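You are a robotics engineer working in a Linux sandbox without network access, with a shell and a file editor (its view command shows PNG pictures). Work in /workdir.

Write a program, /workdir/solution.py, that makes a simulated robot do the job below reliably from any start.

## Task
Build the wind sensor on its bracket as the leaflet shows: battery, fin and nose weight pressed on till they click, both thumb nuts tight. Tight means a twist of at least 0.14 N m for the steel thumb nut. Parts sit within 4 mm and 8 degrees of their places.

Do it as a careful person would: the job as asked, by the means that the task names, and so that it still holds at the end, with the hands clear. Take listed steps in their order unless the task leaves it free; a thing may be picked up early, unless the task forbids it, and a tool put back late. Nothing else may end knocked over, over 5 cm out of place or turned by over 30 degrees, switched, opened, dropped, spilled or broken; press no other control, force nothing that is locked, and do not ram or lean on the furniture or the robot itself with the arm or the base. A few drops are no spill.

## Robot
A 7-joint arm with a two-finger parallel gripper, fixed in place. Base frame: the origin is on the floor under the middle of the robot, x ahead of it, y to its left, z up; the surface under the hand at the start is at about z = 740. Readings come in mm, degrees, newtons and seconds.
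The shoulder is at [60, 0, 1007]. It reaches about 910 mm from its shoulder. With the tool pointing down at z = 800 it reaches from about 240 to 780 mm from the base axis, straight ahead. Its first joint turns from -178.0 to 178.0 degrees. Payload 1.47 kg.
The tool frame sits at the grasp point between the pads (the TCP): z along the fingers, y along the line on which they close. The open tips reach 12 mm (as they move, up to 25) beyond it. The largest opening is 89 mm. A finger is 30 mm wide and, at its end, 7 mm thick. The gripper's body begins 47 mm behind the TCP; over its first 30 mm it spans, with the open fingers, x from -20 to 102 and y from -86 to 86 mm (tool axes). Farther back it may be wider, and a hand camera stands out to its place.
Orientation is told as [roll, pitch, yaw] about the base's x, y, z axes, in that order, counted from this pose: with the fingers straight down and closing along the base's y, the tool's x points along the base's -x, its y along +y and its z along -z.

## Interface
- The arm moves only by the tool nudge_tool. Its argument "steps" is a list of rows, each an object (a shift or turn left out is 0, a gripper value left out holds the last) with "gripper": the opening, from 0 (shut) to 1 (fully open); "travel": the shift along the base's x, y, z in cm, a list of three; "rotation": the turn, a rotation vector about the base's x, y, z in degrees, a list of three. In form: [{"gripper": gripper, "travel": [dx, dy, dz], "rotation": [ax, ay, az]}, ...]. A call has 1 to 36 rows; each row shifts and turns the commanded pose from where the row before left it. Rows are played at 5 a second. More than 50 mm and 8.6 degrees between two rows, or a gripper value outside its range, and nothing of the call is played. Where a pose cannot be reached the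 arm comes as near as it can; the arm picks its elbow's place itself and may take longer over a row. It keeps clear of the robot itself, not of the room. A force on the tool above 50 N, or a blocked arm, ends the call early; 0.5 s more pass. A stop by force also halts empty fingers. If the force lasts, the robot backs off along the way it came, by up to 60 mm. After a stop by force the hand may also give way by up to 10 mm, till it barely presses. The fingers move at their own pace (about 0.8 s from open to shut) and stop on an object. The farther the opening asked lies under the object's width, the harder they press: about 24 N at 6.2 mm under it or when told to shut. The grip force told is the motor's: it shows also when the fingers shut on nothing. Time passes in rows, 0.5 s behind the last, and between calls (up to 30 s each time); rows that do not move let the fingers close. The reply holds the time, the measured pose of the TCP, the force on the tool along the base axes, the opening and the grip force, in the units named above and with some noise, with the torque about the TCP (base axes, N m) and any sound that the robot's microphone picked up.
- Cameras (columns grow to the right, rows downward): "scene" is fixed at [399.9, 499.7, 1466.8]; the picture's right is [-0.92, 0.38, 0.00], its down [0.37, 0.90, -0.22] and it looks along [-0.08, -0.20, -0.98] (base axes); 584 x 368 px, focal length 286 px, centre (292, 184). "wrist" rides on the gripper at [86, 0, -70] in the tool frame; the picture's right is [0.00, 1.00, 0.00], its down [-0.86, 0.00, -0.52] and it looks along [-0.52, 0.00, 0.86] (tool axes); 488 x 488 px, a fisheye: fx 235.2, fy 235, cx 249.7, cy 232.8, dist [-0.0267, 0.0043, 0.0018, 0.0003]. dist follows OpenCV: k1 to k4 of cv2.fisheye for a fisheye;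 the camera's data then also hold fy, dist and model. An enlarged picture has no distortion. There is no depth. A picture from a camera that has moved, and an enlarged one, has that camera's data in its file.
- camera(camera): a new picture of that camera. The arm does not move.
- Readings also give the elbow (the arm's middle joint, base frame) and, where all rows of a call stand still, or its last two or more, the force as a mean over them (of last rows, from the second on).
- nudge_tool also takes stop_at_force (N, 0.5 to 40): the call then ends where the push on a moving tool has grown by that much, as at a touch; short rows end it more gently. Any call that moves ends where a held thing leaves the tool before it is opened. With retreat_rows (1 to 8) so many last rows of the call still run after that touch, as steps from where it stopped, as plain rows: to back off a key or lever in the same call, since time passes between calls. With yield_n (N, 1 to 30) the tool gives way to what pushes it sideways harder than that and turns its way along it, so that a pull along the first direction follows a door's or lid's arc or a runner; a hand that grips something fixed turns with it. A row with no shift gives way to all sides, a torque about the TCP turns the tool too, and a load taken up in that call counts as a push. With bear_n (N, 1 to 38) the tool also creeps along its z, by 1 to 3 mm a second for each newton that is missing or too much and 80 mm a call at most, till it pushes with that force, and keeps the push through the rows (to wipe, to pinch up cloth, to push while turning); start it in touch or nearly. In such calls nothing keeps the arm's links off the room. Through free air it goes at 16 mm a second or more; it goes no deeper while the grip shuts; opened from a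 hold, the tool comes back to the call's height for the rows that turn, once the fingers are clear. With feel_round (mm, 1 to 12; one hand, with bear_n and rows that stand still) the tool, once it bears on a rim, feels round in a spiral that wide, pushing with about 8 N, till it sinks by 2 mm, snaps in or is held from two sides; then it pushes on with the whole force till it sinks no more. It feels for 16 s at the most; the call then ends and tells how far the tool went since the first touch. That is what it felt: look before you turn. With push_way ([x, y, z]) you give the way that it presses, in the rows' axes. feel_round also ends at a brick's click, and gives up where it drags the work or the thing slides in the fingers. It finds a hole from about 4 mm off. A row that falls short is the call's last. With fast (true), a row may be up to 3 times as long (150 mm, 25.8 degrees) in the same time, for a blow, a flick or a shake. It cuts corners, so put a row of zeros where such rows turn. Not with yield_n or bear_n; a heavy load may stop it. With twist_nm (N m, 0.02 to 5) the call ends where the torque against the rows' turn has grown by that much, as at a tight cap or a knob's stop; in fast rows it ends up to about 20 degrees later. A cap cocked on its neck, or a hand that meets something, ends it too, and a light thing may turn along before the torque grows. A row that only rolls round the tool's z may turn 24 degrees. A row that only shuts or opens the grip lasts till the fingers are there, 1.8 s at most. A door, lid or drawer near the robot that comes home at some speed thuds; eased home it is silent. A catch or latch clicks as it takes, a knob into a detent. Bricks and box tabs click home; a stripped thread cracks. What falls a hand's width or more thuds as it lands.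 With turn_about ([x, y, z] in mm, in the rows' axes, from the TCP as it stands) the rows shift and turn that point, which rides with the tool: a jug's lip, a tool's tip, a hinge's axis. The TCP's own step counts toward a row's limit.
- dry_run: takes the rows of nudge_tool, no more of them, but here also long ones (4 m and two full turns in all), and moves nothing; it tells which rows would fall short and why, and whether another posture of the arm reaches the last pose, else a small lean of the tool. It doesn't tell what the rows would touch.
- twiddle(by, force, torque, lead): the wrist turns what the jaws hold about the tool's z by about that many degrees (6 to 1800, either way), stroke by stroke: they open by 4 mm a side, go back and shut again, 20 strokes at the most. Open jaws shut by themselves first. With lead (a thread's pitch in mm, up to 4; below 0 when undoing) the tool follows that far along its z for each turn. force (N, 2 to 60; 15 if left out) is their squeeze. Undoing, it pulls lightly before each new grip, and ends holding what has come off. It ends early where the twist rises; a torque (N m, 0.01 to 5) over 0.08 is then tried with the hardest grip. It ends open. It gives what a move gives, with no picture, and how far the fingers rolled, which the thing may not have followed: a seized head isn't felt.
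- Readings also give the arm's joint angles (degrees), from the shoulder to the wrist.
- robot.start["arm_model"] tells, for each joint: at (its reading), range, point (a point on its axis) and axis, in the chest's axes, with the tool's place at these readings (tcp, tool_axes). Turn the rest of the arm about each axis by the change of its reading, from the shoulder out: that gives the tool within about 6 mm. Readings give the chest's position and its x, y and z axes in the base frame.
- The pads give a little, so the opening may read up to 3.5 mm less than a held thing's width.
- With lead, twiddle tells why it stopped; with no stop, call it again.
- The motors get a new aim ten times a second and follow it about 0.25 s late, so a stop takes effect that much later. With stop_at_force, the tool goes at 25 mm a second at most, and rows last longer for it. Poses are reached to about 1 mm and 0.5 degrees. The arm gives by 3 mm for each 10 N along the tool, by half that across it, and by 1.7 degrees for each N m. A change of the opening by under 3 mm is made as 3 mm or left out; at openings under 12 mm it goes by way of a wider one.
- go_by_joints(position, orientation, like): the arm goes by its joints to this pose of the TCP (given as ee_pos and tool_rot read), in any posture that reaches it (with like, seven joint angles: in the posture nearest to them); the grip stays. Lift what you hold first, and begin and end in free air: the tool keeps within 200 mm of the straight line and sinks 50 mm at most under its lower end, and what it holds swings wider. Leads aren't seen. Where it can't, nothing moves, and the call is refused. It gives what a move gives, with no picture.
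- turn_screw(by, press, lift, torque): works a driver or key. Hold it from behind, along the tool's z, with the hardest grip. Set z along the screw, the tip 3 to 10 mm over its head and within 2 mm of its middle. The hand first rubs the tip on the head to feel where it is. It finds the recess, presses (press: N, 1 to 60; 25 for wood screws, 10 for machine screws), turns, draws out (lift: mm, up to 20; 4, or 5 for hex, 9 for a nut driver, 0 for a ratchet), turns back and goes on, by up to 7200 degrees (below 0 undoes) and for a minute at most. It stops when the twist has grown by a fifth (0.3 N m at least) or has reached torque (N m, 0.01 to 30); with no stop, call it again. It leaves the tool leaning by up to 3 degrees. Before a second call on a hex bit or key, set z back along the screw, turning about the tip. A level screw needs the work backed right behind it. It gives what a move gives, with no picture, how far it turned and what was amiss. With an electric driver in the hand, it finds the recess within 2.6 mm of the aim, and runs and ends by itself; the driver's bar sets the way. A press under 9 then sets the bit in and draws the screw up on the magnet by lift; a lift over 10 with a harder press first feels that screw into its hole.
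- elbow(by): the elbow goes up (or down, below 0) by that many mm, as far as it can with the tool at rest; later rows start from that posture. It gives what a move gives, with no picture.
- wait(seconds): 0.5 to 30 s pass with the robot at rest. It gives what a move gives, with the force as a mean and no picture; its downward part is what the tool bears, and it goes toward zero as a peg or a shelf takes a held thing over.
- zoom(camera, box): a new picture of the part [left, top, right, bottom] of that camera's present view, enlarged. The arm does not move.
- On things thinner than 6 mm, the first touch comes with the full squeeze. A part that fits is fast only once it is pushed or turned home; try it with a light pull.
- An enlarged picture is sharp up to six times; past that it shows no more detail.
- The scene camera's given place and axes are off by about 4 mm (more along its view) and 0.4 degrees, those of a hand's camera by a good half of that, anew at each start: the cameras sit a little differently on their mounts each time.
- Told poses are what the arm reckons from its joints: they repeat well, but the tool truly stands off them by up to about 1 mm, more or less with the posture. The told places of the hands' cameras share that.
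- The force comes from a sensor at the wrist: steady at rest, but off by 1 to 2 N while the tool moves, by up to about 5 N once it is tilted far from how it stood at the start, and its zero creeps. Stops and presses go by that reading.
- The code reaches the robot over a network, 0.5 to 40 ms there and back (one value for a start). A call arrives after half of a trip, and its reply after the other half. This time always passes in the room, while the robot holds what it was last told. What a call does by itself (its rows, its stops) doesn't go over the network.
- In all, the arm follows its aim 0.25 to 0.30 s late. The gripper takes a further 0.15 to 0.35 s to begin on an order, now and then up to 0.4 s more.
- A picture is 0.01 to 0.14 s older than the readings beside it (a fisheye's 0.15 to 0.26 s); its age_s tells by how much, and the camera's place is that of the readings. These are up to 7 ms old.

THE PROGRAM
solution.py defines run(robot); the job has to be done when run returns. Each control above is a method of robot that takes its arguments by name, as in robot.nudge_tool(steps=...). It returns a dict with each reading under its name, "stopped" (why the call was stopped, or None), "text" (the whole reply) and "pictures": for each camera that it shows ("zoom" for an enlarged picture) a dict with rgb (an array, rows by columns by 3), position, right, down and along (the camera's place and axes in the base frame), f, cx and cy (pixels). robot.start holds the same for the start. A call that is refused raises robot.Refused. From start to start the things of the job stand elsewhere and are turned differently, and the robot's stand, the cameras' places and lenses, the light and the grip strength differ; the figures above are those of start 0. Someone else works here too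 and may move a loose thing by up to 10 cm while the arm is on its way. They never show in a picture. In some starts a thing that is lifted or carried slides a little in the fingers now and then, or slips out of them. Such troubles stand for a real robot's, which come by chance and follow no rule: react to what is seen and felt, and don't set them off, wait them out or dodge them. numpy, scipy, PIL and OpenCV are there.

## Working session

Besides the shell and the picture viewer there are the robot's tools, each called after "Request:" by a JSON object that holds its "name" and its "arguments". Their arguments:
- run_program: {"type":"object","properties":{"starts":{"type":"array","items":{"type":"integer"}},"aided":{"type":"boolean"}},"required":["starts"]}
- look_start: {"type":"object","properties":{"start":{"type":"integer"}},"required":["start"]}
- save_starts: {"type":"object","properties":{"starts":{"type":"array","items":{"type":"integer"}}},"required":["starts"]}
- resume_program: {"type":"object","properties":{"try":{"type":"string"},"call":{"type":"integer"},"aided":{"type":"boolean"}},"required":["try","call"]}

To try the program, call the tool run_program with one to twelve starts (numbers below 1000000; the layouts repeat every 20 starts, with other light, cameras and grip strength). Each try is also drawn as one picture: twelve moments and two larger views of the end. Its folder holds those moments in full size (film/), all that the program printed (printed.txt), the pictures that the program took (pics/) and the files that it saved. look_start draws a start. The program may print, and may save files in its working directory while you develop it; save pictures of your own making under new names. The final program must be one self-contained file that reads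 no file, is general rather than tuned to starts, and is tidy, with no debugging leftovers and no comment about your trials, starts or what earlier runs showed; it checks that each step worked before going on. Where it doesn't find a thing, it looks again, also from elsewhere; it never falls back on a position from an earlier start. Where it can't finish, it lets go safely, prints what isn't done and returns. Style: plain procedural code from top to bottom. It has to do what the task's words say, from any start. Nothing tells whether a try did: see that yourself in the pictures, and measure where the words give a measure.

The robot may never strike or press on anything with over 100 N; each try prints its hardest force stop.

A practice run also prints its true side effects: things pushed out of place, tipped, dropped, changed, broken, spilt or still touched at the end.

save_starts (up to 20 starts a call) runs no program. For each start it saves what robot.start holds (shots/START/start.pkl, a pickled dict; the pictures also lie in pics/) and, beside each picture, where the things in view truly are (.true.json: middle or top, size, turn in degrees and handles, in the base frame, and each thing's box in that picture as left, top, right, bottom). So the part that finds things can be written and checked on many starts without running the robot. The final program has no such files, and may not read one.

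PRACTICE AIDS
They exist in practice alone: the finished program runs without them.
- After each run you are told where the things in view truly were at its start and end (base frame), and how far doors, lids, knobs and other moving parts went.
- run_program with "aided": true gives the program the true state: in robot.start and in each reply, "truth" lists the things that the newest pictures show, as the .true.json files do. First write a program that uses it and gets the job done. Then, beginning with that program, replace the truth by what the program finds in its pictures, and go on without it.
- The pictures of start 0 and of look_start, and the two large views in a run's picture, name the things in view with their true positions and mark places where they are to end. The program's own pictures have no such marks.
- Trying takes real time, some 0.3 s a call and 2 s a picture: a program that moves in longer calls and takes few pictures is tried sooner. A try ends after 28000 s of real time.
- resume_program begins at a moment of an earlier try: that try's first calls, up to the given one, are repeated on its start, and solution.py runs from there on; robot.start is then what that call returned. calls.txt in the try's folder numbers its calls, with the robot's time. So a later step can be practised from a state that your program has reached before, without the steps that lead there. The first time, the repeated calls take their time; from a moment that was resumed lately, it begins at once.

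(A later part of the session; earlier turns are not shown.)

```bash
cd /workdir/dev; cat f_find.py g_plan.py
```

```text
from e_hand import *
# ---------------------------------------------------------------- finding things

CELL, SPAN = 2.0, 560
# Ranges of lightness, warmth and redness, as logarithms of ratios to the table's colour.
SHADES = {"grey": [(-1.0, 9), (-0.8, -0.11), (-9, 9)], "black": [(-9, -0.8), (-0.6, 0.15), (-9, 9)],
          "white": [(-0.55, 9), (-0.35, -0.08), (-9, 9)], "blue": [(-9, 9), (-9, -0.33), (-9, 9)],
          "brass": [(-9, 9), (0.2, 9), (-9, -0.12)], "wood": [(-9, 9), (0.2, 9), (-0.3, 0.3)],
          "red": [(-9, 9), (0.3, 9), (0.25, 9)]}
KINDS = {"bracket": (BRACKET, "grey black"), "cup stand": (CUP_STAND, "wood"),
         "fin stand": (FIN_STAND, "wood"), "fin": (FIN, "red"), "vane": (VANE, "grey"), "hub": (HUB, "grey"), "cup": (CUP, "black"),
         "battery": (BATTERY, "blue"), "nose": (NOSE, "brass"), "nut": (NUT, "white"), "bearing": (BEARING, "grey")}
STANDS = ["cup stand", "fin stand"]
STANCES = [(490, 350, 15), (620, 280, 25), (330, 280, 20), (720, 230, 25)]
LOOK_ALIKE = [{"grey", "black", "white"}, {"wood", "brass"}, {"red"}, {"blue"}]
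table = SimpleNamespace(tone=None, spots=[])
chance = np.random.default_rng(0)


def largest_part(mask):
    labels, count = ndimage.label(mask)
    return labels == np.bincount(labels.ravel(), minlength=2)[1:].argmax() + 1


def tone_of(rgb):
    """Lightness, warmth and redness."""
    return np.log(cv2.GaussianBlur(rgb, (0, 0), 0.7) + 8) @ np.array([[1 / 3, 1, 1], [1 / 3, 0, -2], [1 / 3, -1, 1]])


def table_map(view):
    """Lays a wide view flat on the table: its colours, where the top is bare and where something lies on it."""
    eye, steps = view.pose[:3, 3], np.arange(-SPAN, SPAN, CELL)
    grid = np.stack(np.meshgrid(eye[0] + steps, eye[1] + steps, TABLE), -1)[:, :, 0]
    pixels = project(view, grid)
    shown = ndimage.binary_erosion(seen(view, grid.reshape(-1, 3)).reshape(grid.shape[:2])
                                   & (norm(pixels - view.middle) < 1.1 * view.f), iterations=3)
    tone = tone_of(sample(view.rgb, pixels))
    light = tone[..., 0]
    smooth = ndimage.maximum_filter(light, 7) - ndimage.minimum_filter(light, 7) < 0.16
    plain = largest_part(shown & smooth & (tone[..., 1] > 0.15) & (light > np.percentile(light, 90) - 0.6))
    if plain.sum() * CELL ** 2 < 30000:
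        return None
    table.tone = np.median(tone[plain], 0)
    tone = tone - table.tone
    like = (norm(tone[..., 1:]) < 0.12) & (abs(tone[..., 0] + 0.1) < 0.42)
    bare = largest_part(ndimage.binary_opening(shown & like))
    top = cv2.fillConvexPoly(np.zeros(bare.shape, np.uint8), cv2.convexHull(cv2.findNonZero(bare.astype(np.uint8))), 1)
    return SimpleNamespace(eye=eye, grid=grid, tone=tone, shown=shown, bare=bare, top=ndimage.binary_erosion(top, iterations=3))


def cells_of(chart, points):
    """Where points show on a table map, as its columns and rows."""
    ray = points - chart.eye
    return (ray[..., :2] * ((TABLE - chart.eye[2]) / ray[..., 2:].clip(max=-20)) + SPAN) / CELL


def outlines(placed_solids, to_pixels, shape):
    """A mask of the pixels that these solids, each list of them with its pose, hide in some picture."""
    mask = np.zeros(shape, np.uint8)
    for solids, T in placed_solids:
        for solid in solids:
            pixels = to_pixels(apply(T, skin([solid], norm(solid.hi - solid.lo) / 6))).clip(-5000, 5000)
            cv2.fillConvexPoly(mask, cv2.convexHull(np.round(pixels).astype(np.int32)), 1)
    return mask > 0


def covered(chart, placed_solids, margin=4.0):
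    """The cells of a table map that these solids hide."""
    return ndimage.distance_transform_edt(~outlines(placed_solids, lambda points: cells_of(chart, points), chart.bare.shape)) * CELL <= margin


def likeness(tone, kind):
    """How well each pixel has one of the shades of a kind of thing, from 0 to 1."""
    ranges = np.array([SHADES[shade] for shade in KINDS[kind][1].split()])[:, None, None]
    inside_by = np.minimum(tone - ranges[..., 0], ranges[..., 1] - tone) / [0.4, 0.12, 0.15]
    return (inside_by.min(-1).max(0) + 0.5).clip(0, 1)


def best_spots(chart, probes, spots, yaws):
    """For each yaw, the best of the spots for a thing whose probes, pairs of points and a map, should all score high."""
    found = []
    for yaw in yaws:
        score = 1
        for points, values in probes:
            cells = cells_of(chart, spots[:, None] + apply(turn(z=yaw), points))
            cells = np.round(cells).astype(int).clip(0, len(values) - 1)
            score = score * values[cells[..., 1], cells[..., 0]].mean(1)
        found.append((score.max(), upright(spots[score.argmax()], yaw)))
    return sorted(found, key=lambda pair: -pair[0])


def leaflet_pose(chart):
    """The leaflet is light along its foot and sides, and has bare table next to them."""
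    foot = shift(*BOARD[:3, 3] * [1, 1, 0])
    probes = []
    for k, values in ((9, 1.0 * (chart.shown & ~chart.bare & (chart.tone[..., 0] > -0.4) & (chart.tone[..., 1] < 0))), (-9, 1.0 * chart.bare)):
        for edge in ([line((-200, k, 0), (200, k, 0), 20)], [line((x, 10, 0), (x, 70, 0), 6) for x in (k - 210, 210 - k)]):
            probes.append((apply(inverse(foot) @ BOARD, np.vstack(edge)[:, :3]), cv2.GaussianBlur(values, (0, 0), 3.5)))
    border = ndimage.maximum_filter(probes[0][1], 9) * ndimage.maximum_filter(chart.bare, 9) > 0.3
    if not border[::3, ::3].any():
        return 0.0, None
    _, T = best_spots(chart, probes, chart.grid[::3, ::3][border[::3, ::3]], azimuth(chart.eye) - 90 + np.arange(-80, 81, 2))[0]
    score, T = best_spots(chart, probes, chart.grid[norm(chart.grid - T[:3, 3]) < 25], yaw_of(T) + np.arange(-3, 3.1, 0.5))[0]
    return score, T @ inverse(foot)


def yaws_of(model, rest):
    """The yaws to try for a thing that rests like this: the longer it is, the closer together."""
    size = np.ptp(apply(rest, model.skin)[:, :2], axis=0).max()
    return np.arange(0, max(model.symmetry if lean_of(rest) < 1 else 360, 1), np.clip(round(400 / size), 2, 10))


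def coarse_poses(chart, model, values):
    """Scores and poses, best first, in which a thing would cover cells with high values."""
    rest = model.rests[0]
    points = apply(rest, model.skin)
    middle = np.r_[np.median(points[:, :2], 0), 0]
    probes = [(chance.permutation(points)[:90] - middle, values)]
    size = np.ptp(points[:, :2], axis=0).max()
    stride = 1 + int(size / 100)
    cells = chart.grid[::stride, ::stride][ndimage.maximum_filter(values, 9)[::stride, ::stride] > 0.3]
    height, under_eye = chart.eye[2] - TABLE, np.r_[chart.eye[:2], TABLE]
    spots = cells + (under_eye - cells) * np.median(points[:, 2]) / height
    spots = spots[norm(spots - under_eye) < 1.15 * height]
    if not len(spots):
        return []
    around = np.mgrid[-1:1:40j, -1:1:40j, :1].reshape(3, -1).T * (size * 0.7 + 25) + np.median(points, 0)
    gap = cdist(around[:, :2], points[:, :2]).min(1)
    probes.append((around[abs(gap - 18) < 6][::3] - middle, 1 - 0.6 * values))
    return [(score, T @ shift(*-middle) @ rest) for score, T in best_spots(chart, probes, spots, yaws_of(model, rest))]


def poses_in_stand(chart):
    """Scores and poses, best first, of the fin either way round in its stand."""
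    if "fin stand" not in world:
        return []
    stand = world["fin stand"].pose
    probes = [(apply(FIN.rests[0], FIN.skin[::5]), likeness(chart.tone, "fin") * chart.shown)]
    return [(score, T @ FIN.rests[0]) for score, T in best_spots(chart, probes, stand[None, :3, 3], yaw_of(stand) + np.array([0, 180]))]


def wide_look(T):
    """Goes to T and maps the table from there; None where it can't. Notes where the top has room to spare."""
    try:
        travel(T)
    except Trouble:
        return None
    come_to_rest()
    reply = arm.robot.camera(camera="wrist")
    view = hand_view(reply["pictures"]["wrist"])
    keep_view(view, reply, "wrist")  # DBG
    chart = table_map(view)
    if chart:
        roomy = ndimage.distance_transform_edt(chart.bare) * CELL > 30
        table.spots.extend(chart.grid[::10, ::10][roomy[::10, ::10]])
    return chart


def overlook(bearing, reach=490, height=350, lean=15):
    """A tool pose high over the table, on this bearing from the shoulder."""
    bearing = np.clip(bearing, 8 - SWING, SWING - 8)
    point = apply(upright(arm.shoulder * [1, 1, 0], bearing), [reach, 0, TABLE + height])
    return tool_pose(point, bearing + 180, lean, bearing)


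def overlooks(bearing):
    """Tool poses from which to look over the table about this bearing, the most promising first."""
    ways = sorted(itertools.product((0, -32, 32, -64, 64), STANCES), key=lambda way: STANCES.index(way[1]) + abs(way[0]) / 30)
    return [overlook(bearing + by + chance.uniform(-6, 6), *stance) for by, stance in ways if abs(bearing + by) < SWING + 16]


def pick_out(kind, chart, free):
    """Tries the likeliest place for a thing in an enlarged picture; gives the best fit there, or None."""
    model = KINDS[kind][0]
    values = cv2.GaussianBlur(likeness(chart.tone, kind) * free, (0, 0), 1.2)
    poses = poses_in_stand(chart) if kind == "fin" else coarse_poses(chart, model, values)
    if not poses or poses[0][0] < 0.25:
        return None
    (top, best), middle = poses[0], model.skin.mean(0)
    guesses = [T for score, T in poses if score > 0.75 * top and norm(apply(T, middle) - apply(best, middle)) < 30]
    view = snap(apply(best, model.skin), 12)
    spread = {"bracket": (2, 2, 3, 0.5, 0.5, 2), "cup": LOOSE}.get(kind, STANDING)
    found = search(model, guesses[:72], [view], spread, 10, others_than(), about=level_frame(model, model.rests[0]))
    say('pick_out', kind, view.n, 1, '%.2f %.2f' % (top, found.support), found.count, len(guesses), found.pose[:3, 3], found.pose[2, :3])  # DBG
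    return found


def survey(chart, names):
    """Looks on a table map for those of these things whose places aren't known."""
    unknown = chart.top & chart.shown & ~covered(chart, others_than())
    for kind in KINDS:
        free, misses = unknown.copy(), 0
        while misses < 3 and (name := next((n for n in names if kind_of(n) == kind and n not in world), None)):
            found = pick_out(kind, chart, free)
            if found is None:
                break
            hides = covered(chart, [(KINDS[kind][0].solids, found.pose)])
            free &= ~hides
            if found.support > (0.55 if kind in ["bracket"] + STANDS else 0.65) and found.count > 20:
                world[name], unknown = SimpleNamespace(model=KINDS[kind][0], pose=found.pose, base=None), unknown & ~hides
            else:
                misses += 1


def find(names, bearing):
    """Looks for the missing ones of these things from one place after another; tells whether all were found."""
    for T in overlooks(bearing):
        if any(name not in world for name in names) and (chart := wide_look(T)):
            survey(chart, names)
    return all(name in world for name in names)


def look_alikes(kind):
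    """The solids of the known things whose colour could be taken for that of a kind of part."""
    family = next(shades for shades in LOOK_ALIKE if KINDS[kind][1] in shades)
    return others_than(*(name for name in world if name != "leaflet" and family.isdisjoint(KINDS[kind_of(name)][1].split())))


def patches(chart, kind):
    """The places of the patches of a part's colour that nothing known accounts for, the largest first."""
    mask = ndimage.binary_opening((likeness(chart.tone, kind) > 0.5) & chart.top & chart.shown & ~covered(chart, look_alikes(kind)))
    labels, count = ndimage.label(ndimage.binary_dilation(mask, iterations=4))
    cells = sorted((chart.grid[mask & (labels == i + 1)] for i in range(count)), key=len, reverse=True)
    spots = [each.mean(0) for each in cells if 90 < len(each) * CELL ** 2 < 9000]
    spots = [spot + (chart.eye - spot) * 12 / (chart.eye[2] - TABLE) for spot in spots]
    return [spot for spot in spots if norm((spot - chart.eye)[:2]) < 1.15 * (chart.eye[2] - TABLE)]


def colour_map(view, kind):
    """How well each pixel has a part's colour; it counts half where something known may hide the part or mimic it."""
    ahead = lambda placed: [(solids, T) for solids, T in placed if (T[:3, 3] - view.pose[:3, 3]) @ view.pose[:3, 2] > 20]
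    mimics, hides = (outlines(placed, lambda points: project(view, points), view.rgb.shape[:2])
                     for placed in (ahead(look_alikes(kind)) + view.blockers, ahead(others_than())))
    return np.where(mimics, 0.5, np.maximum(likeness(tone_of(view.rgb) - table.tone, kind), 0.5 * hides)).astype(np.float32)


def tumbled(kind, spot, views):
    """Poses of any sort near a spot in which a part would cover its colour in all the views, best first."""
    model, maps = KINDS[kind][0], [colour_map(view, kind) for view in views]
    middle = model.skin.mean(0)
    points = chance.permutation(model.skin)[:120] - middle
    size = norm(points).max()

    def scores(rotations, places, blur):
        cloud = (rotations.as_matrix() @ points.T).transpose(0, 2, 1) + places[:, None]
        cover = [sample(cv2.GaussianBlur(values, (0, 0), blur * view.f / norm(spot - view.pose[:3, 3])), project(view, cloud))
                 for view, values in zip(views, maps)]
        return np.mean(cover, (0, 2, 3)) - (TABLE - 1 - cloud[..., 2].min(1)).clip(min=0) / 30

    rotations = Rotation.random(8000, random_state=chance)
    places = spot + chance.normal(size=(8000, 3)) * (5 + size / 5)
    places[:, 2] = TABLE - (rotations.as_matrix()[:, 2] @ points.T).min(1) + chance.exponential(6, 8000)
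    kept = np.argsort(-scores(rotations, places, 4))[:160]
    for step in np.geomspace(6, 0.5, 14):
        each = np.repeat(kept, 20)
        jolts = chance.normal(size=(len(each), 6)) * step * (np.arange(len(each)) % 20 > 0)[:, None]
        rotations, places = Rotation.from_rotvec(jolts[:, 3:] / size) * rotations[each], places[each] + jolts[:, :3] / 2
        score = scores(rotations, places, 0.5 + step / 2)
        kept = 20 * np.arange(160) + score.reshape(160, 20).argmax(1)
    return [shift(*places[i]) @ turn(*rotations[i].as_rotvec(degrees=True)) @ shift(*-middle) for i in kept[np.argsort(-score[kept])]]
from f_find import *
# ---------------------------------------------------------------- grips

def grip_at(tool, width, cost, askew=0.0, about=np.eye(4)):
    """A grip; one that comes at the part askew, about an upright line, turns it square as it shuts."""
    return SimpleNamespace(tool=about @ turn(z=askew) @ inverse(about) @ tool, shut=tool, width=width, askew=askew,
                           opening=width + 13 + 0.8 * abs(askew), cost=cost + abs(askew) / 2)


def pinch(point, yaw, lean, width, cost=0.0, aside=None, askew=0.0):
    """A grip from above on the upright line through a point, with the pads reaching down to that point.

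    The fingers close along yaw + 90 and lean about that line; their middle may be set aside.
    """
    aside = np.clip(lean / 3, -9, 9) if aside is None else aside
    lift = (15 - aside * np.sign(lean)) * abs(np.sin(np.radians(lean)))
    tool = shift(*point) @ shift(z=lift) @ turn(z=yaw) @ POINTING_DOWN @ turn(y=lean) @ shift(aside, 0, -tip_of(width))
    return grip_at(tool, width, cost + abs(lean) / 5, askew, shift(*point))


def bite(grip, top):
    """How much of a part's upright middle line, up to this height, lies well between the pads."""
    points = apply(inverse(grip.shut), np.arange(0, top, 0.5)[:, None] * UP)
    return 0.5 * ((abs(points[:, 0]) < 13) & (points[:, 2] < tip_of(grip.width) - 0.5)).sum()


def across(frame, width, depth, cost, askew=0.0):
    """A grip that closes along a frame's y and comes along its z, till the tips are depth beyond its origin."""
    return grip_at(frame @ shift(z=depth - tip_of(width)), width, cost, askew, shift(*frame[:3, 3]))


def rim_grip(spin, lean, flip, depth=5.0):
    """A grip across a cup's rim, spun away from the line of its peg, and leaning away from the side of its mouth."""
    frame = shift(*BOWL.centre) @ turn(y=spin) @ turn(x=-90) @ turn(y=lean) @ turn(z=flip)
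    return across(frame, 40, depth, abs(spin) / 10 + abs(wrap(lean, 180)) / 15 + (5 - depth) / 2)


def edge_grip(height, lean, flip, askew=0.0, depth=7.0):
    """A grip on the fin from edge to edge, where they run side by side."""
    frame = shift(0.43 * height, 0, height) @ turn(y=23) @ turn(x=lean) @ POINTING_DOWN @ turn(z=90 + flip)
    return across(frame, 33, depth + abs(askew) / 4, 8 + abs(lean) / 20 + (7 - depth) / 2, askew)


def fallen_grips(kind):
    """Grips from all round, for a part that may lie anyhow."""
    product, circle_of = itertools.product, lambda step: range(-180, 180, step)
    if kind == "cup":
        return [rim_grip(spin, lean, flip, depth) for spin, lean, flip, depth
                in product(range(-60, 61, 12), [*circle_of(12), 177.7, -177.7], (0, 180), (5, 0, -1, -2))]
    if kind == "fin":
        return ([edge_grip(*way) for way in product((28, 34), circle_of(10), (0, 180), [0], (7, 1.3))]
                + [across(shift(x, 0, z) @ turn(y=lean) @ turn(z=flip), 4, depth, 7 - depth / 2) for (x, z), lean, flip, depth
                   in product([(4, 16), (12, 34), (18, 54), (15, 12), (21, 27)], circle_of(8), (0, 180), (10, 4))])
    lines = {"battery": [(upright((0, 0, 16), yaw), 22 + yaw % 180 / 6.4) for yaw in circle_of(90)],
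             "vane": [(shift(x, 0, 6) @ turn(x=side), 11.8) for x in (30, 50) for side in circle_of(90)]}.get(kind)
    if lines is None:
        z, width = {"bearing": (11, 22), "hub": (6.6, 56), "nut": (9.5, 27.8), "nose": (8, 20)}[kind]
        lines = [(upright((0, 0, z), yaw), width) for yaw in circle_of(15)]
    return [across(frame @ turn(y=lean), width, depth, (7 - depth) / 2)
            for (frame, width), lean, depth in product(lines, circle_of(9), (7, 3, 0, -3))]


def standing_grips(kind, fine):
    product = itertools.product
    yaws, leans = (range(0, 360, 6), range(-60, 61, 5)) if fine else (range(0, 360, 15), range(-40, 41, 8))
    if kind == "cup":
        angles = range(-60, 61, 6) if fine else range(-45, 46, 15)
        return [rim_grip(*way) for way in product(angles, angles, (0, 180))]
    if kind == "fin":
        skews = (0, -5, 5, -10, 10, -15, 15) if fine else (0,)
        return ([pinch((x, 0, z), yaw, lean, 4, (z - 16) / 5, askew=askew) for (x, z), yaw, lean, askew
                 in product([(4, 16), (9, 26), (14, 38), (16, 50)], (0, 180), range(-84, 85, 6), skews)]
                + [edge_grip(*way) for way in product((30, 36), range(-90, 91, 6), (0, 180), skews)])
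    if kind == "battery":
        return [pinch((0, 0, 15), yaw, lean, 22 + yaw % 180 / 6.4, yaw % 180 / 90) for yaw, lean in product(range(0, 360, 90), leans)]
    heights, top, width = {"bearing": ((13, 7, 2), 21, 22), "hub": ((15.5, 19), 28, 18), "vane": ((13.5, 18), 28, 20),
                           "nut": ((4.5, 1, 9), 15.5, 27.8), "nose": ((4, 1, 8), 15.5, 20)}[kind]
    grips = [pinch((0, 0, heights[0]), yaw, lean, width) for yaw, lean in product(yaws, leans)]
    if fine:
        grips += [pinch((0, 0, z), yaw, lean, width, 2 + heights.index(z) + 0.6 * max(0, abs(aside) - 9), aside) for z, yaw, lean, aside
                  in [*product(heights, range(0, 360, 10), range(-50, 51, 10), (-9, 0, 9)),
                      *product(heights, range(0, 360, 6), range(-15, 16, 5), (-11, 11))]]
    grips = [grip for grip in grips if bite(grip, top) >= 3]
    if kind == "vane":
        grips += [pinch((x, 0, 2), yaw, lean, 11.8, x / 15) for x, yaw, lean in product((28, 60), (0, 180), leans)]
    return grips


@functools.cache
def grips_for(kind, use):
    """The grips for a kind of part, cheapest first: to fit it, square ones to make it fast,
    plain ones, fine ones for tight places, or those for a fallen one."""
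    if use == "fallen":
        grips = fallen_grips(kind)
    elif use == "square" and kind == "fin":
        grips = [pinch((2, 0, 14), yaw, lean, 4) for yaw in (0, 180) for lean in range(-40, 41, 4)]
    elif use in ("fit", "square") and kind == "nut":
        grips = [pinch((0, 0, 4.5), yaw, lean, 27.8, 0.6 * abs(lean), 0) for yaw in range(0, 360, 15) for lean in range(-8, 9, 2)]
    else:
        grips = standing_grips(kind, use == "fine" or (use == "fit" and kind == "fin"))
    return sorted(grips, key=lambda grip: grip.cost)


# ---------------------------------------------------------------- planning

tried = collections.Counter()


def way_is_clear(way, opening, points):
    return bool(way) and all(clearance(*stop, opening, points) > 1 for stop in way[1::2] + way[-1:])


def stance(T, opening, points, lift=0.0):
    """How awkward it is for the arm to work at this pose, and its joint angles there. Infinite where it can't.

    The hand has to be able to draw back along its fingers, and to rise by lift.
    """
    best = np.inf, None
    for joints in postures(T) if hand_height(T, opening) > 0.3 else []:
        gap = clearance(T, joints, opening, points)
        cost = twistedness(joints) + max(0, 8 - gap) / 1.5 + 1.5 * max(0, 3.5 - gap)
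        if gap > 1 and cost < best[0]:
            back, up = straight_way(T, joints, T @ shift(z=-40)), straight_way(T, joints, shift(z=lift) @ T)
            if up and way_is_clear(back, opening, points):
                cost += max(0, 48 - min(joints[3], back[-1][1][3] + 5, up[-1][1][3] + 5)) / 5
                best = min(best, (cost, joints), key=lambda pair: pair[0])
    return best


def ways_out(name, points):
    """The shortest level shifts after which a part, which may lie under something, can be lifted."""
    item = world[name]
    points = points[norm(points - item.pose[:3, 3]) < norm(item.model.skin).max() + 160]

    def gap(v):
        return -depth_in(item.model.solids, apply(inverse(shift(*v) @ item.pose), points)).max(initial=-25)

    found, now = [], gap(0 * UP)
    for far, angle in [(0, 0)] + list(itertools.product((15, 30, 45, 60), range(0, 360, 30))):
        v = apply(turn(z=angle), [far, 0, 0])
        if (all(gap(v * share + 2 * UP) > min(now, 1) - 1 for share in np.linspace(0, 1, far // 7 + 1))
                and all(gap(v + z * UP) > min(now + z / 15 - 2, 3) for z in range(6, 61, 6))):
            found.append(v)
            if far == 0 or len(found) == 8:
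                break
    return found


def way_out(T, joints, width, shifts, points):
    """The first of these shifts that the hand can follow as well, and then rise."""
    for v in shifts:
        aside = shift(*v + 2 * UP) @ T
        if way_is_clear(way_through(T, joints, between(T, aside, 8) + between(aside, shift(z=22) @ aside, 8)), width, points):
            return v
    return None


def best_grip(name, places, use, limit=np.inf, lift=20.0):
    """The cheapest grip with which a part can be taken where it lies and set in one of the places."""
    item, points, plan, known = world[name], obstacles(name), None, {}
    shifts = ways_out(name, obstacles(name, f"{name} stand"))
    for grip in grips_for(kind_of(name), use) if shifts and places else []:
        T = item.pose @ grip.tool
        if grip.cost >= limit - 0.3:
            break
        if (hand_height(T, grip.width) < 0.4 or all(hand_height(place @ grip.shut, grip.width) < 0.4 for place in places)
                or len(places) == 1 and not postures(places[0] @ grip.shut)):
            continue
        cost, joints = stance(T, grip.opening, points)
        cost += grip.cost + 2 * tried[name, id(grip)]
        if cost < limit - 0.3:
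            cost += 6 * (1 - in_sight(body_of(name), T @ shift(z=-40), name))
        out = way_out(T, joints, grip.width, shifts, points) if cost < limit - 0.3 else None
        for place in places if out is not None else []:
            key = np.round(place @ grip.shut, 2).tobytes()
            known[key] = known.get(key) or stance(place @ grip.shut, grip.width + 10, points, lift)
            if cost + known[key][0] < limit - 0.1:
                limit = cost + known[key][0]
                plan = SimpleNamespace(cost=limit, name=name, grip=grip, place=place, out=out)
    return plan


def spun(T, symmetry):
    """All the poses in which a thing looks as it does at T."""
    return [T @ turn(z=angle) for angle in range(0, 360, symmetry or 30)]


def spare_places(name, rest, rise):
    """Poses just over the bare table, well within reach and away from the sensor, from which a part comes to rest."""
    item, spots = world[name], np.array(table.spots)
    if name == "fin" and rest == 0:
        return [T @ shift(z=12) @ FIN.rests[0] for T in spun(world["fin stand"].pose, 180)] if "fin stand" in world else []
    points = np.vstack([obstacles(name)[::5], apply(world["bracket"].pose, SENSOR.skin)])
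    gaps = cdist(spots[:, :2], points[:, :2]).min(1)
    costs = (abs(norm((spots - arm.shoulder)[:, :2]) - 500) / 60 + norm(spots - item.pose[:3, 3]) / 200
             + (90 - gaps).clip(min=0) / 6 + (abs(np.array([azimuth(spot) for spot in spots])) - 95).clip(min=0))
    rests = spun(item.model.rests[rest], item.model.symmetry if rest else 360)
    rise -= min(5, lowest(item.model, rests[0]))
    foot, chosen, places = apply(rests[0], item.model.skin[::7]) * [1, 1, 0], [], []
    for spot in spots[np.argsort(costs)[:600]]:
        if len(chosen) < 3 and all(norm(spot - other) > 80 for other in chosen):
            poses = [upright(spot, yaw) @ shift(*-foot.mean(0)) for yaw in range(0, 360, 30)]
            poses = [shift(z=rise) @ T @ R for T in poses if cdist(apply(T, foot), spots).min(1).max() < 30
                     and cdist(apply(T, foot)[:, :2], points[:, :2]).min() > 30 for R in rests]
            chosen, places = chosen + [spot] * bool(poses), places + poses
    return places
```

```bash
cd /workdir/dev; cat h_job.py
```

```text
from g_plan import *
# ---------------------------------------------------------------- the leaflet's steps

def post(x, z):
    return [(x - 20, 0, z), (x + 20, 0, z), (x, 20, z), (x, -20, z), (x, 0, z + 51)]


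def step(kind, base, seat, entry, rests_at, focus, dip=0.0):
    """One part's place on its base. It starts to go in at entry mm over its seat, and sinks to rests_at unforced.

    focus holds the points of the base to look at before it goes in; the base may dip by some mm at a touch.
    """
    return SimpleNamespace(kind=kind, base=base, seat=seat, entry=entry, rests_at=rests_at, focus=focus, dip=dip,
                           name=None, fast=False, done=False)


HOLDER, LOW_POST, TALL_POST = [(x, y, 43 + 12 * (x * y > 0)) for x in (-24, 24) for y in (-17, 17)], post(-120, 56), post(120, 90)
STEPS = [step("battery", "bracket", shift(z=42), 14, 9, HOLDER),
         step("bearing", "bracket", shift(-120, 0, 46), 60, 0, LOW_POST),
         step("bearing", "bracket", shift(120, 0, 80), 60, 0, TALL_POST),
         step("hub", "bracket", shift(*AXLES["hub"]), 38, 0, LOW_POST),
         *[step("cup", "hub", socket, 11, 0, None) for socket in SOCKETS],
         step("vane", "bracket", shift(*AXLES["vane"]), 38, 0, TALL_POST),
         step("nut", "bracket", shift(-120, 0, 97), 9, 6, LOW_POST),
         step("nut", "bracket", shift(120, 0, 131), 9, 6, TALL_POST),
         step("nose", "vane", shift(-52, 0, 12), 12.5, 3, [(-66, -13, 0), (-66, 13, 26), (-38, 13, 0), (-38, -13, 26)]),
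         step("fin", "vane", shift(111, 0, 16), 12, 3.5, [(85, -12, 0), (85, 12, 16), (135, 12, 0), (135, -12, 16)], 8)]
PARTS = ["battery", "bearing 1", "bearing 2", "hub", "cup 1", "cup 2", "cup 3", "vane", "nut 1", "nut 2", "nose", "fin"]
FITS_AS_IT_FELL = ("cup", "vane", "fin")
PROBES = [(0, 0), (2.2, 0), (-2.2, 0), (0, 1.3), (0, -1.3), (4.4, 0), (-4.4, 0)]
HANDY = 14.0
lost = {}


def seat_of(todo):
    return world[todo.base].pose @ todo.seat


def loaded_seat(todo):
    """The seat as it stands under a push: the vane has play on its post and dips at its tail."""
    if not todo.dip:
        return seat_of(todo)
    base = world[todo.base].pose
    return upright(apply(base, [0, 0, 14]), yaw_of(base)) @ turn(y=2) @ shift(z=-14) @ todo.seat @ turn(y=1)


# ---------------------------------------------------------------- finding the bracket and the parts

def go_round(middle, distance, *names):
    """Takes the camera to one side of a point after the other, where it can; first to those with a good sight of the named thing."""
    sides = list(np.array([180, 80, 280, 20, 130, 230, 330]) + chance.uniform(-15, 15))
    for share in (0.7, 0.3, 0.0):
        for side, far, lean in itertools.product(sides, (1, 1.4), (0, 15, 30, 45)):
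            T = looking_at(middle, azimuth(middle) + side, far * distance, lean, azimuth(middle))
            if (side in sides and (not names or in_sight(body_of(names[0]), T, *names) >= share)
                    and stance(T, arm.opening, obstacles())[0] < 4):
                sides.remove(side)
                travel(T)
                yield


def middle_of(name):
    return apply(world[name].pose, world[name].model.skin.mean(0))


def locate_bracket():
    """Finds the bracket and the leaflet behind it, and learns from the bracket how the camera sits."""
    world.clear()
    arm.mount, start = np.eye(4), azimuth(arm.pose[:3, 3])
    if not (find(["bracket"], 0.6 * start) or find(["bracket"], -0.6 * start)):
        raise Trouble("the bracket isn't to be seen")
    bracket, found = world["bracket"], []
    bracket.pose = upright((*bracket.pose[:2, 3], TABLE), yaw_of(bracket.pose))
    for by in (0, -25, 25, -50, 50):
        chart = wide_look(overlook(azimuth(apply(bracket.pose, [0, 300, 0])) + by, 540, 370, 35))
        found += [leaflet_pose(chart)] if chart else []
        if found and found[-1][0] > 0.35:
            break
    score, pose = max(found, key=lambda pair: pair[0], default=(0, None))
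    say('leaflet', score)  # DBG
    if score > 0.1:
        world["leaflet"] = SimpleNamespace(model=LEAFLET, pose=pose, base=None)
    views = [snap(apply(bracket.pose, focus), 7) for _ in itertools.islice(go_round(apply(bracket.pose, [0, 0, 70]), 230), 4)
             for focus in (HOLDER, LOW_POST, TALL_POST)]
    if len(views) < 6:
        raise Trouble("the bracket can't be seen from enough sides")
    arm.mount, bracket.pose = calibrate(BRACKET, bracket.pose, views)
    say('mount', offset(np.eye(4), arm.mount), bracket.pose[:3, 3], yaw_of(bracket.pose), len(views))  # DBG
    if fit(BRACKET, bracket.pose, views, STANDING, 1).support < 0.75:
        raise Trouble("what was taken for the bracket doesn't look like it from near by")


def loose(kind=None):
    return [name for name in PARTS if name in world and not world[name].base and kind in (None, kind_of(name))]


def forget(name):
    lost[name] = world.pop(name).pose[:3, 3]
    if name == "fin":
        world.pop("fin stand", None)


def examine(name, spot):
    """Looks at a spot from three sides; tells whether the part lies there, in whatever way."""
    kind = kind_of(name)
    model, middle = KINDS[kind][0], KINDS[kind][0].skin.mean(0)
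    size = norm(model.skin - middle).max()
    world[name] = item = SimpleNamespace(model=model, pose=shift(*spot - middle), base=None)
    try:
        views = [snap(spot, 1.2 * size + 15) for _ in itertools.islice(go_round(spot, 150 + size, name), 3)]
    finally:
        del world[name]
    if len(views) < 2:
        return False
    guesses, others = tumbled(kind, spot, views), others_than()
    fits = [fit(model, T, views, LOOSE, 3, others, about=shift(*middle)) for T in distinct(model, guesses, 12)]
    say('tumbled', name, views[0].n, spot, ['%.2f' % f.support for f in fits])  # DBG
    place = apply(guesses[0], middle)
    for rest in model.rests:
        centred = shift(*-apply(rest, middle) * [1, 1, 0]) @ rest
        level = [upright((*place[:2], TABLE), yaw) @ centred for yaw in yaws_of(model, rest)]
        fits.append(search(model, level, views, LOOSE if model is CUP else STANDING, 10, others, about=level_frame(model, rest)))
        fits[-1].support += 0.03
    found = max(fits, key=lambda found: found.support * (found.count > 60))
    say('examine', name, views[0].n, ['%.2f' % f.support for f in fits[-len(model.rests):]], found.count, found.pose[:3, 3], found.pose[2, :3])  # DBG
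    if found.support > 0.7:
        item.pose, world[name] = found.pose, item
        for view in views:
            item.pose = right_way_up(model, item.pose, view)
    return name in world


def find_again(name):
    """Looks for a part that was lost; it may have fallen, or have been moved with its stand."""
    checked = []
    for T in overlooks(azimuth(lost[name])):
        chart = wide_look(T)
        if chart:
            survey(chart, STANDS)
        for spot in patches(chart, kind_of(name))[:2] if chart else []:
            if sum(norm(spot - other) < 40 for other in checked) < 2:
                checked.append(spot)
                if examine(name, spot):
                    return


def find_parts():
    """Looks for the parts whose places aren't known; one that was lost may have fallen over."""
    missing = [name for name in PARTS if name not in world]
    for name in missing:
        if name in lost:
            find_again(name)
    if any(name not in lost for name in missing):
        find(missing + STANDS, azimuth(world["bracket"].pose[:3, 3]))
        lost.update({name: world["bracket"].pose[:3, 3] for name in missing if name not in world})
    if any(name not in world for name in missing):
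        raise Trouble("not to be seen: " + ", ".join(name for name in missing if name not in world))


# ---------------------------------------------------------------- moving parts about

def pick(plan):
    name, grip, before = plan.name, plan.grip, world[plan.name].pose
    item = world[name]
    hover(name, grip)
    hidden = in_sight(body_of(name), arm.pose, name) < 0.6
    if not any(measure_on_table(name) for _ in (itertools.islice(go_round(middle_of(name), 170, name), 2) if hidden else [0])):
        forget(name)
        raise Trouble(f"the {name} is no longer where it was")
    moved = cdist(apply(item.pose, item.model.skin[::5]), apply(before, item.model.skin)).min(1).max()
    if moved > 8 or item.pose[:3, 2] @ before[:3, 2] < 0.9 or not postures(item.pose @ grip.tool, 0.999):
        raise Trouble(f"the {name} doesn't lie as it seemed to")
    tried[name, id(grip)] += 1
    if hidden:
        hover(name, grip)
    take_hold(name, grip)
    start_carrying(name, grip)
    if plan.out.any() and feel_to(shift(*plan.out + 2 * UP) @ arm.aim, 8, 4) > 3:
        let_go()
        raise Trouble(f"the {name} is caught")
    go_straight(shift(z=20) @ arm.aim, 7)
    measure_in_hand()


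def set_down(place):
    name, item = arm.held, world[arm.held]
    on_table = shift(z=TABLE + item.model.rests[rest_of(item.model, place)][2, 3] - place[2, 3]) @ place
    travel(shift(z=15) @ place @ inverse(arm.in_hand))
    measure_in_hand()
    go_straight(shift(z=9) @ place @ inverse(arm.in_hand))
    feel_to(shift(z=-3) @ on_table @ inverse(arm.in_hand), 3, 1.5)
    let_go()
    item.pose = on_table
    if not measure_on_table(name):
        forget(name)
        raise Trouble(f"the {name} didn't stay as it was set down")


def free_the_hand():
    """After a mishap: sets down what is held, as upright as can be, or notes that it is gone."""
    name = arm.held
    try:
        name and measure_in_hand()
    except Trouble:
        if arm.opening < arm.width / 2:
            let_go()
            return forget(name)
    if name:
        points = obstacles()
        for rest, rise in itertools.product(range(len(world[name].model.rests)), (1, 6, 12, 25)):
            places = spare_places(name, rest, rise)
            costs = [stance(place @ inverse(arm.in_hand), arm.opening + 10, points, 15)[0] for place in places]
            if min(costs, default=np.inf) < np.inf:
                return set_down(places[int(np.argmin(costs))])
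        raise Trouble(f"there is no way to set the {name} down")
    if arm.width is not None:
        let_go()


def plan_aside(name):
    """A plan to set a part down in a spare place, as upright as can be."""
    plan = None
    if not has_fallen(name):
        places = spare_places(name, 0, 1)
        plan = best_grip(name, places, "plain", HANDY) or best_grip(name, places, "fine")
    for rest in range(len(world[name].model.rests)):
        plan = plan or best_grip(name, spare_places(name, rest, 6), "fallen")
    return plan


def move_aside(name):
    """Sets a part down where it is easier to take; if it is hemmed in, a neighbour instead."""
    gap = lambda other: norm(world[other].pose[:3, 3] - world[name].pose[:3, 3])
    plan = next(filter(None, (plan_aside(other) for other in sorted(loose(), key=gap) if gap(other) < 150)), None)
    if plan is None:
        raise Trouble(f"there is no way to take the {name}")
    say('aside', plan.name, plan.cost, plan.grip.cost, plan.out, plan.place[:3, 3], lean_of(plan.place))  # DBG
    pick(plan)
    set_down(plan.place)


def is_in_the_way(name):
    """Whether a part would be hard to get at once the steps before its own are done."""
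    item, kind, poses = world[name], kind_of(name), {"bracket": world["bracket"].pose}
    if kind == "fin" or cdist(apply(item.pose, item.model.skin[::9])[:, :2], apply(poses["bracket"], SENSOR.skin)[:, :2]).min() > 80:
        return False
    stand_ins = {}
    for i, each in enumerate(STEPS[:max(i for i, each in enumerate(STEPS) if each.kind == kind)]):
        poses[each.kind] = poses[each.base] @ each.seat
        stand_ins[i] = SimpleNamespace(model=ROTOR if (each.kind, kind) == ("hub", "cup") else KINDS[each.kind][0], pose=poses[each.kind])
    world.update(stand_ins)
    plan = best_grip(name, [shift(z=5) @ item.pose], "fallen" if has_fallen(name) else "plain", HANDY)
    for key in stand_ins:
        del world[key]
    return plan is None


def make_room():
    """Stands fallen parts up again, and draws out those that the sensor would come to overhang."""
    find_parts()
    for name in loose():
        item = world[name]
        for _ in range(4):
            if item.pose is getattr(item, "at_hand", None):
                break
            if has_fallen(name) and kind_of(name) not in FITS_AS_IT_FELL or is_in_the_way(name):
                move_aside(name)
            else:
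                item.at_hand = item.pose


# ---------------------------------------------------------------- turning the hub and the vane

def spin_model(rotor, by):
    """Turns the hub or the vane in the mind alone."""
    put(rotor, pivoted(world[rotor].pose, shift(*world[rotor].pose[:3, 3]), "z", [by])[0])


def swing(rotor, by):
    """Turns the hub or the vane on its post."""
    cups = riders_of("hub") if rotor == "hub" else []
    if rotor == "vane":
        holds = [("vane", pinch((x, 0, 2), yaw, lean, 11.8)) for x in (45, 70) for yaw in (0, 180) for lean in range(-30, 31, 10)]
    else:
        holds = [(cup, pinch((12, 0, 3), yaw, lean, 11.2)) for cup in cups for yaw in (0, 180) for lean in (0, -10, 10)]
    axis, best = shift(*world[rotor].pose[:3, 3]), (np.inf,)
    angles = np.linspace(0, by, int(abs(by) / 6) + 2)[1:]
    for name, grip in holds or [("hub", grip) for grip in grips_for("hub", "plain")[:72]]:
        T = world[name].pose @ grip.tool
        cost, joints = stance(T, grip.opening, obstacles(name))
        way = way_through(T, joints, pivoted(T, axis, "z", angles)) if cost + grip.cost < best[0] else None
        if way_is_clear(way, grip.opening, obstacles(rotor, *riders_of(rotor))):
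            cost += grip.cost + stance(way[-1][0], grip.opening, obstacles(rotor, *riders_of(rotor)))[0]
            best = min(best, (cost, name, grip), key=lambda entry: entry[0])
    if best[0] == np.inf:
        if abs(by) < 30:
            raise Trouble(f"there is no way to turn the {rotor}")
        swing(rotor, by / 2)
        return swing(rotor, by / 2)
    _, name, grip = best
    say('swing', rotor, by, name, best[0])  # DBG
    hover(name, grip)
    measure_base(rotor)
    take_hold(name, grip)
    if name in cups:
        bear_down(6, 5)
    start = arm.pose
    stopped = play(pivoted(arm.aim, axis, "z", angles))["stopped"]
    spin_model(rotor, rotvec(arm.pose @ inverse(start))[2])
    let_go()
    if not measure_base(rotor) or stopped:
        raise Trouble(f"the {rotor} didn't turn as it should")


def look_over(base, focus=None):
    """Measures the bracket, the hub or the vane from farther off, from one side after the other until it is seen."""
    middle = apply(world[base].pose, np.mean(focus or [(0, 0, 14)], 0))
    if not any(measure_base(base, focus, i > 0) for i, _ in enumerate(go_round(middle, 190))):
        raise Trouble(f"the {base} isn't seen where it should be")


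def square_up(rotor):
    """Turns the hub or the vane to stand as the leaflet draws it."""
    look_over(rotor)
    for _ in range(3):
        by = wrap(yaw_of(world["bracket"].pose) - yaw_of(world[rotor].pose), world[rotor].model.symmetry)
        if abs(by) > 2:
            swing(rotor, by)


# ---------------------------------------------------------------- fitting a part

def plan_step(todo):
    """The cheapest plan for a step: which part, which grip, and how far its base is turned first."""
    turns = {"hub": range(-165, 181, 15), "vane": range(-150, 181, 30)}.get(todo.base, [0])
    toll = {"hub": 1.0, "vane": 6.0}.get(todo.base, 0.0)
    best, limit = None, np.inf
    for by, name in itertools.product(sorted(turns, key=abs), loose(todo.kind)):
        fallen, extra = has_fallen(name), (toll + abs(by) / 150) * (by != 0)
        if fallen and todo.kind not in FITS_AS_IT_FELL:
            continue
        spin_model(todo.base, by) if by else None
        places = spun(loaded_seat(todo), 30 if fallen and todo.kind == "vane" else world[name].model.symmetry)
        most = limit - extra if fallen or todo.kind == "fin" else min(limit - extra, HANDY)
        can_press = todo.kind != "fin" or square_grip(name, loaded_seat(todo))
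        plan = can_press and best_grip(name, places, "fallen" if fallen else "fit", most, todo.entry + todo.dip + 14)
        if plan:
            plan.by, plan.spin = by, inverse(loaded_seat(todo)) @ plan.place
            best, limit = plan, plan.cost + extra
        spin_model(todo.base, -by) if by else None
    return best


def height_over(todo):
    return offset(loaded_seat(todo), arm.pose @ arm.in_hand)[2]


def rise_to(todo, height):
    go_straight(shift(*loaded_seat(todo)[:3, 2] * (height - height_over(todo))) @ arm.aim, 6)


def probe(todo, over):
    """Lowers the held part gently along the poses over(height); tells whether it went in."""
    go_straight(over(todo.entry + todo.dip + 2.5))
    feel_to(over(todo.entry - 6), 3, 1)
    if height_over(todo) < todo.entry - 5:
        feel_to(over(todo.rests_at - 2), 4, 2.5)
    say('felt', offset(over(0) @ arm.in_hand, arm.pose @ arm.in_hand), np.subtract(arm.reply['wrist_force'], arm.idle_force))  # DBG
    stalls = 2 * (todo.dip > 0 and height_over(todo) > todo.entry - 3)
    while height_over(todo) > todo.rests_at + 1.2 and stalls < 2:
        before = height_over(todo)
        bear_down(4 + 2 * stalls, 6, yield_n=1)
        stalls += height_over(todo) > before - 0.7
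        say('borne', offset(over(0) @ arm.in_hand, arm.pose @ arm.in_hand), np.subtract(arm.reply['wrist_force'], arm.idle_force))  # DBG
    return height_over(todo) < todo.rests_at + 1.7


def lower_into(todo, spin):
    """Brings the held part over its seat and lowers it until it rests there."""
    def over(height, x=0.0, y=0.0):
        return loaded_seat(todo) @ shift(x, y) @ spin @ shift(z=height) @ inverse(arm.in_hand)

    top = todo.entry + todo.dip
    for _ in range(3):
        travel(over(top + 14))
        measure_in_hand()
        if not measure_base(todo.base, todo.focus):
            look_over(todo.base, todo.focus)
            travel(over(top + 14))
            measure_in_hand()
        go_straight(over(top + 5), 8)
        measure_in_hand()
        way = straight_way(arm.pose, arm.joints, over(0))
        if (not way or clearance(*way[-1], arm.opening, obstacles()) < -0.5
                or todo.kind == "nut" and norm(apply(arm.in_hand, [0, 0, 9.5])[:2]) > 1.5):
            raise Trouble(f"the {arm.held} sits too awkwardly in the hand")
        for x, y in PROBES if todo.kind == "fin" else PROBES[:1]:
            if probe(todo, functools.partial(over, x=x, y=y)):
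                carry_along()
                world[arm.held].base, arm.held = todo.base, None
                return
            rise_to(todo, top + 4)
    raise Trouble(f"the {arm.held} doesn't go in")


def bring_part(todo):
    make_room()
    for _ in range(3):
        if plan := plan_step(todo):
            break
        move_aside(loose(todo.kind)[0])
    else:
        raise Trouble(f"there is no way to bring the {todo.kind} to its place")
    say('plan', plan.name, plan.cost, plan.grip.cost, plan.by, plan.out)  # DBG
    if plan.by:
        swing(todo.base, plan.by)
    pick(plan)
    todo.name, todo.fast, arm.clicks = plan.name, False, 0
    lower_into(todo, plan.spin)


def square_grip(name, pose):
    """The best grip with which to press or turn a part at this pose; None where there is none."""
    points, best = obstacles(name), (np.inf, None)
    for grip in grips_for(kind_of(name), "square"):
        if grip.cost < min(best[0], 8.5):
            best = min(best, (grip.cost + stance(pose @ grip.tool, grip.opening, points)[0], grip), key=lambda entry: entry[0])
    return best[1]


def take_again(todo):
    """Takes hold of a part that is on its base, as squarely as can be."""
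    name = todo.name
    grip = square_grip(name, world[name].pose)
    if grip is None:
        raise Trouble(f"there is no way to take hold of the {name} again")
    hover(name, grip)
    if todo.kind != "fin":
        measure(name, [picture_of(name)], LOOSE)
    take_hold(name, grip)
    return grip


def twiddle(way):
    """Turns the nut in the fingers, down the thread or back; tells whether the turning came to a stop."""
    for _ in range(5):
        reply = note(arm.robot.twiddle(by=1800 * way, force=15, torque=0.22 if way > 0 else 1.0, lead=way))
        arm.aim = arm.pose
        say('twiddle', reply['stopped'], reply.get('fingers rolled'), arm.pose[2, 3] - TABLE, reply['moment'])  # DBG
        if reply["stopped"]:
            return way < 0 or "torque" in reply["stopped"]
    return False


def seat_again(todo):
    """Lifts a part that sits badly and lowers it anew. One that withstands a light pull is left in."""
    item, grip = world[todo.name], take_again(todo)
    start = arm.aim
    start_carrying(todo.name, grip)
    if todo.kind == "nut" and todo.fast:
        todo.fast = not twiddle(-1)
        set_grip(0)
    if feel_to(shift(z=8 + 0.07 * norm(todo.seat[:2, 3]) * (todo.base != "bracket")) @ arm.aim, 6, 1) > 4:
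        go_straight(start)
        arm.held, arm.clicks = None, 1
        return
    item.base, todo.fast, arm.clicks = None, False, 0
    rise_to(todo, todo.entry + todo.dip + 6)
    measure_in_hand()
    lower_into(todo, inverse(seat_of(todo)) @ nearest_seat(todo))


def is_held_squarely(todo):
    """Whether the hand can turn or press a part as it holds it: from above, and the fin low down over its tongue."""
    pads = apply(inverse(arm.in_hand), [0, 0, 10])
    if todo.kind == "fin" and not (arm.width < 10 and abs(pads[0]) < 8 and pads[2] < 42):
        return False
    return arm.pose[2, 2] < (-0.998 if todo.kind == "nut" else -0.74)


def make_fast(todo):
    """Screws a nut tight, or presses a part till it clicks; tells whether that came about."""
    if todo.rests_at == 0:
        return True
    start = arm.pose
    if not is_held_squarely(todo):
        if todo.kind == "nut":
            note(arm.robot.twiddle(by=170, force=15, lead=1))
            arm.aim = arm.pose
        else:
            bear_down(5, 5)
        let_go()
        if todo.base != "bracket":
            check_seat(todo)
        take_again(todo)
        start = loaded_seat(todo) @ inverse(seat_of(todo)) @ arm.pose
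    if todo.kind == "nut":
        return twiddle(1)
    for force in (6, 13, 20, 26, 32):
        if not arm.clicks:
            bear_down(force, at=shift(z=arm.pose[2, 3] - start[2, 3]) @ start)
    return arm.clicks > 0


def check_seat(todo):
    """Looks whether the part that was just let go of is still in its place."""
    put(todo.name, nearest_seat(todo))
    if todo.base != "bracket":
        look_over(todo.base, todo.focus)
    if not (measure_base(todo.name) if todo.name in AXLES else measure(todo.name, [picture_of(todo.name)], LOOSE)):
        raise Trouble(f"the {todo.name} isn't seen in its place")


def nearest_seat(todo):
    """Of the poses in which a part is rightly seated, the one nearest to its own."""
    item = world[todo.name]
    return min(spun(seat_of(todo), 1 if todo.kind == "vane" else item.model.symmetry), key=lambda T: norm(offset(T, item.pose)[3:]))


def sits_right(todo):
    off = inverse(seat_of(todo)) @ world[todo.name].pose
    say('sits', todo.name, off[:3, 3], lean_of(off))  # DBG
    return todo.fast and norm(off[:2, 3]) < 3.5 and off[2, 3] < 3 and lean_of(off) < 7.5


def is_at_seat(todo):
    """Looks at a seat from two sides; tells whether its part is there, however it sits."""
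    name, seat, views = todo.name, seat_of(todo), []
    item = world.setdefault(name, SimpleNamespace(model=KINDS[todo.kind][0], pose=seat))
    item.base = None
    for _ in itertools.islice(go_round(apply(seat, item.model.skin.mean(0)), 170), 2):
        measure_base(todo.base, todo.focus)
        if not (name in AXLES and measure_base(name, any_way=True)):
            put(name, nearest_seat(todo))
        views.append(picture_of(name, 16))
    seat = nearest_seat(todo)
    guesses = [seat @ shift(z=z) @ turn(x, y) for z in range(0, int(todo.entry) + 9, 4) for x in (-10, 0, 10) for y in (-10, 0, 10)]
    fits = [fit(item.model, item.pose, views, LOOSE, 3, others_than(name)), search(item.model, guesses, views, LOOSE, 2.5, others_than(name))]
    found = max(fits, key=lambda found: found.support)
    say('review', name, views[0].n, offset(seat, found.pose), found.support)  # DBG
    if found.support > 0.65:
        item.pose, item.base = found.pose, todo.base
    else:
        lost.setdefault(name, world.pop(name).pose[:3, 3])
    return name in world


def fit_part(todo):
    """Does one step of the leaflet, or what is left of it."""
    todo.done = False
    if todo.name and (todo.name in loose() or not is_at_seat(todo)):
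        find_parts()
        todo.name = None
    if not todo.name:
        bring_part(todo)
    elif sits_right(todo):
        todo.done = True
        return
    else:
        seat_again(todo)
    todo.fast = make_fast(todo)
    let_go()
    check_seat(todo)
    todo.done = sits_right(todo)
    if not todo.done:
        raise Trouble(f"the {todo.name} doesn't seem to sit right")


def persist(action, *arguments):
    """Tries an action several times, putting things right in between."""
    for tries_left in range(7, -1, -1):
        try:
            free_the_hand()
            return action(*arguments)
        except Trouble as trouble:
            print(f"{action.__name__}: {trouble}")
            say('TROUBLE', trouble)  # DBG
            if not tries_left:
                raise


def run(robot):
    learn_arm(robot)
    arm.robot = Logged(robot)  # DBG
    try:
        persist(locate_bracket)
        persist(find_parts)
        build()
    except Trouble as trouble:
        print("Not finished:", trouble)


def build(first=0):
    for i, todo in enumerate(STEPS):
        if i < first: continue
        checkpoint(str(i))  # DBG
        if todo.kind == "vane":
            persist(square_up, "hub")
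        persist(fit_part, todo)
    checkpoint('e')  # DBG
    for todo in STEPS:
        if todo.kind == "cup":
            persist(fit_part, todo)
    persist(square_up, "hub")
    persist(square_up, "vane")
    travel(overlook(azimuth(world["bracket"].pose[:3, 3])))
```

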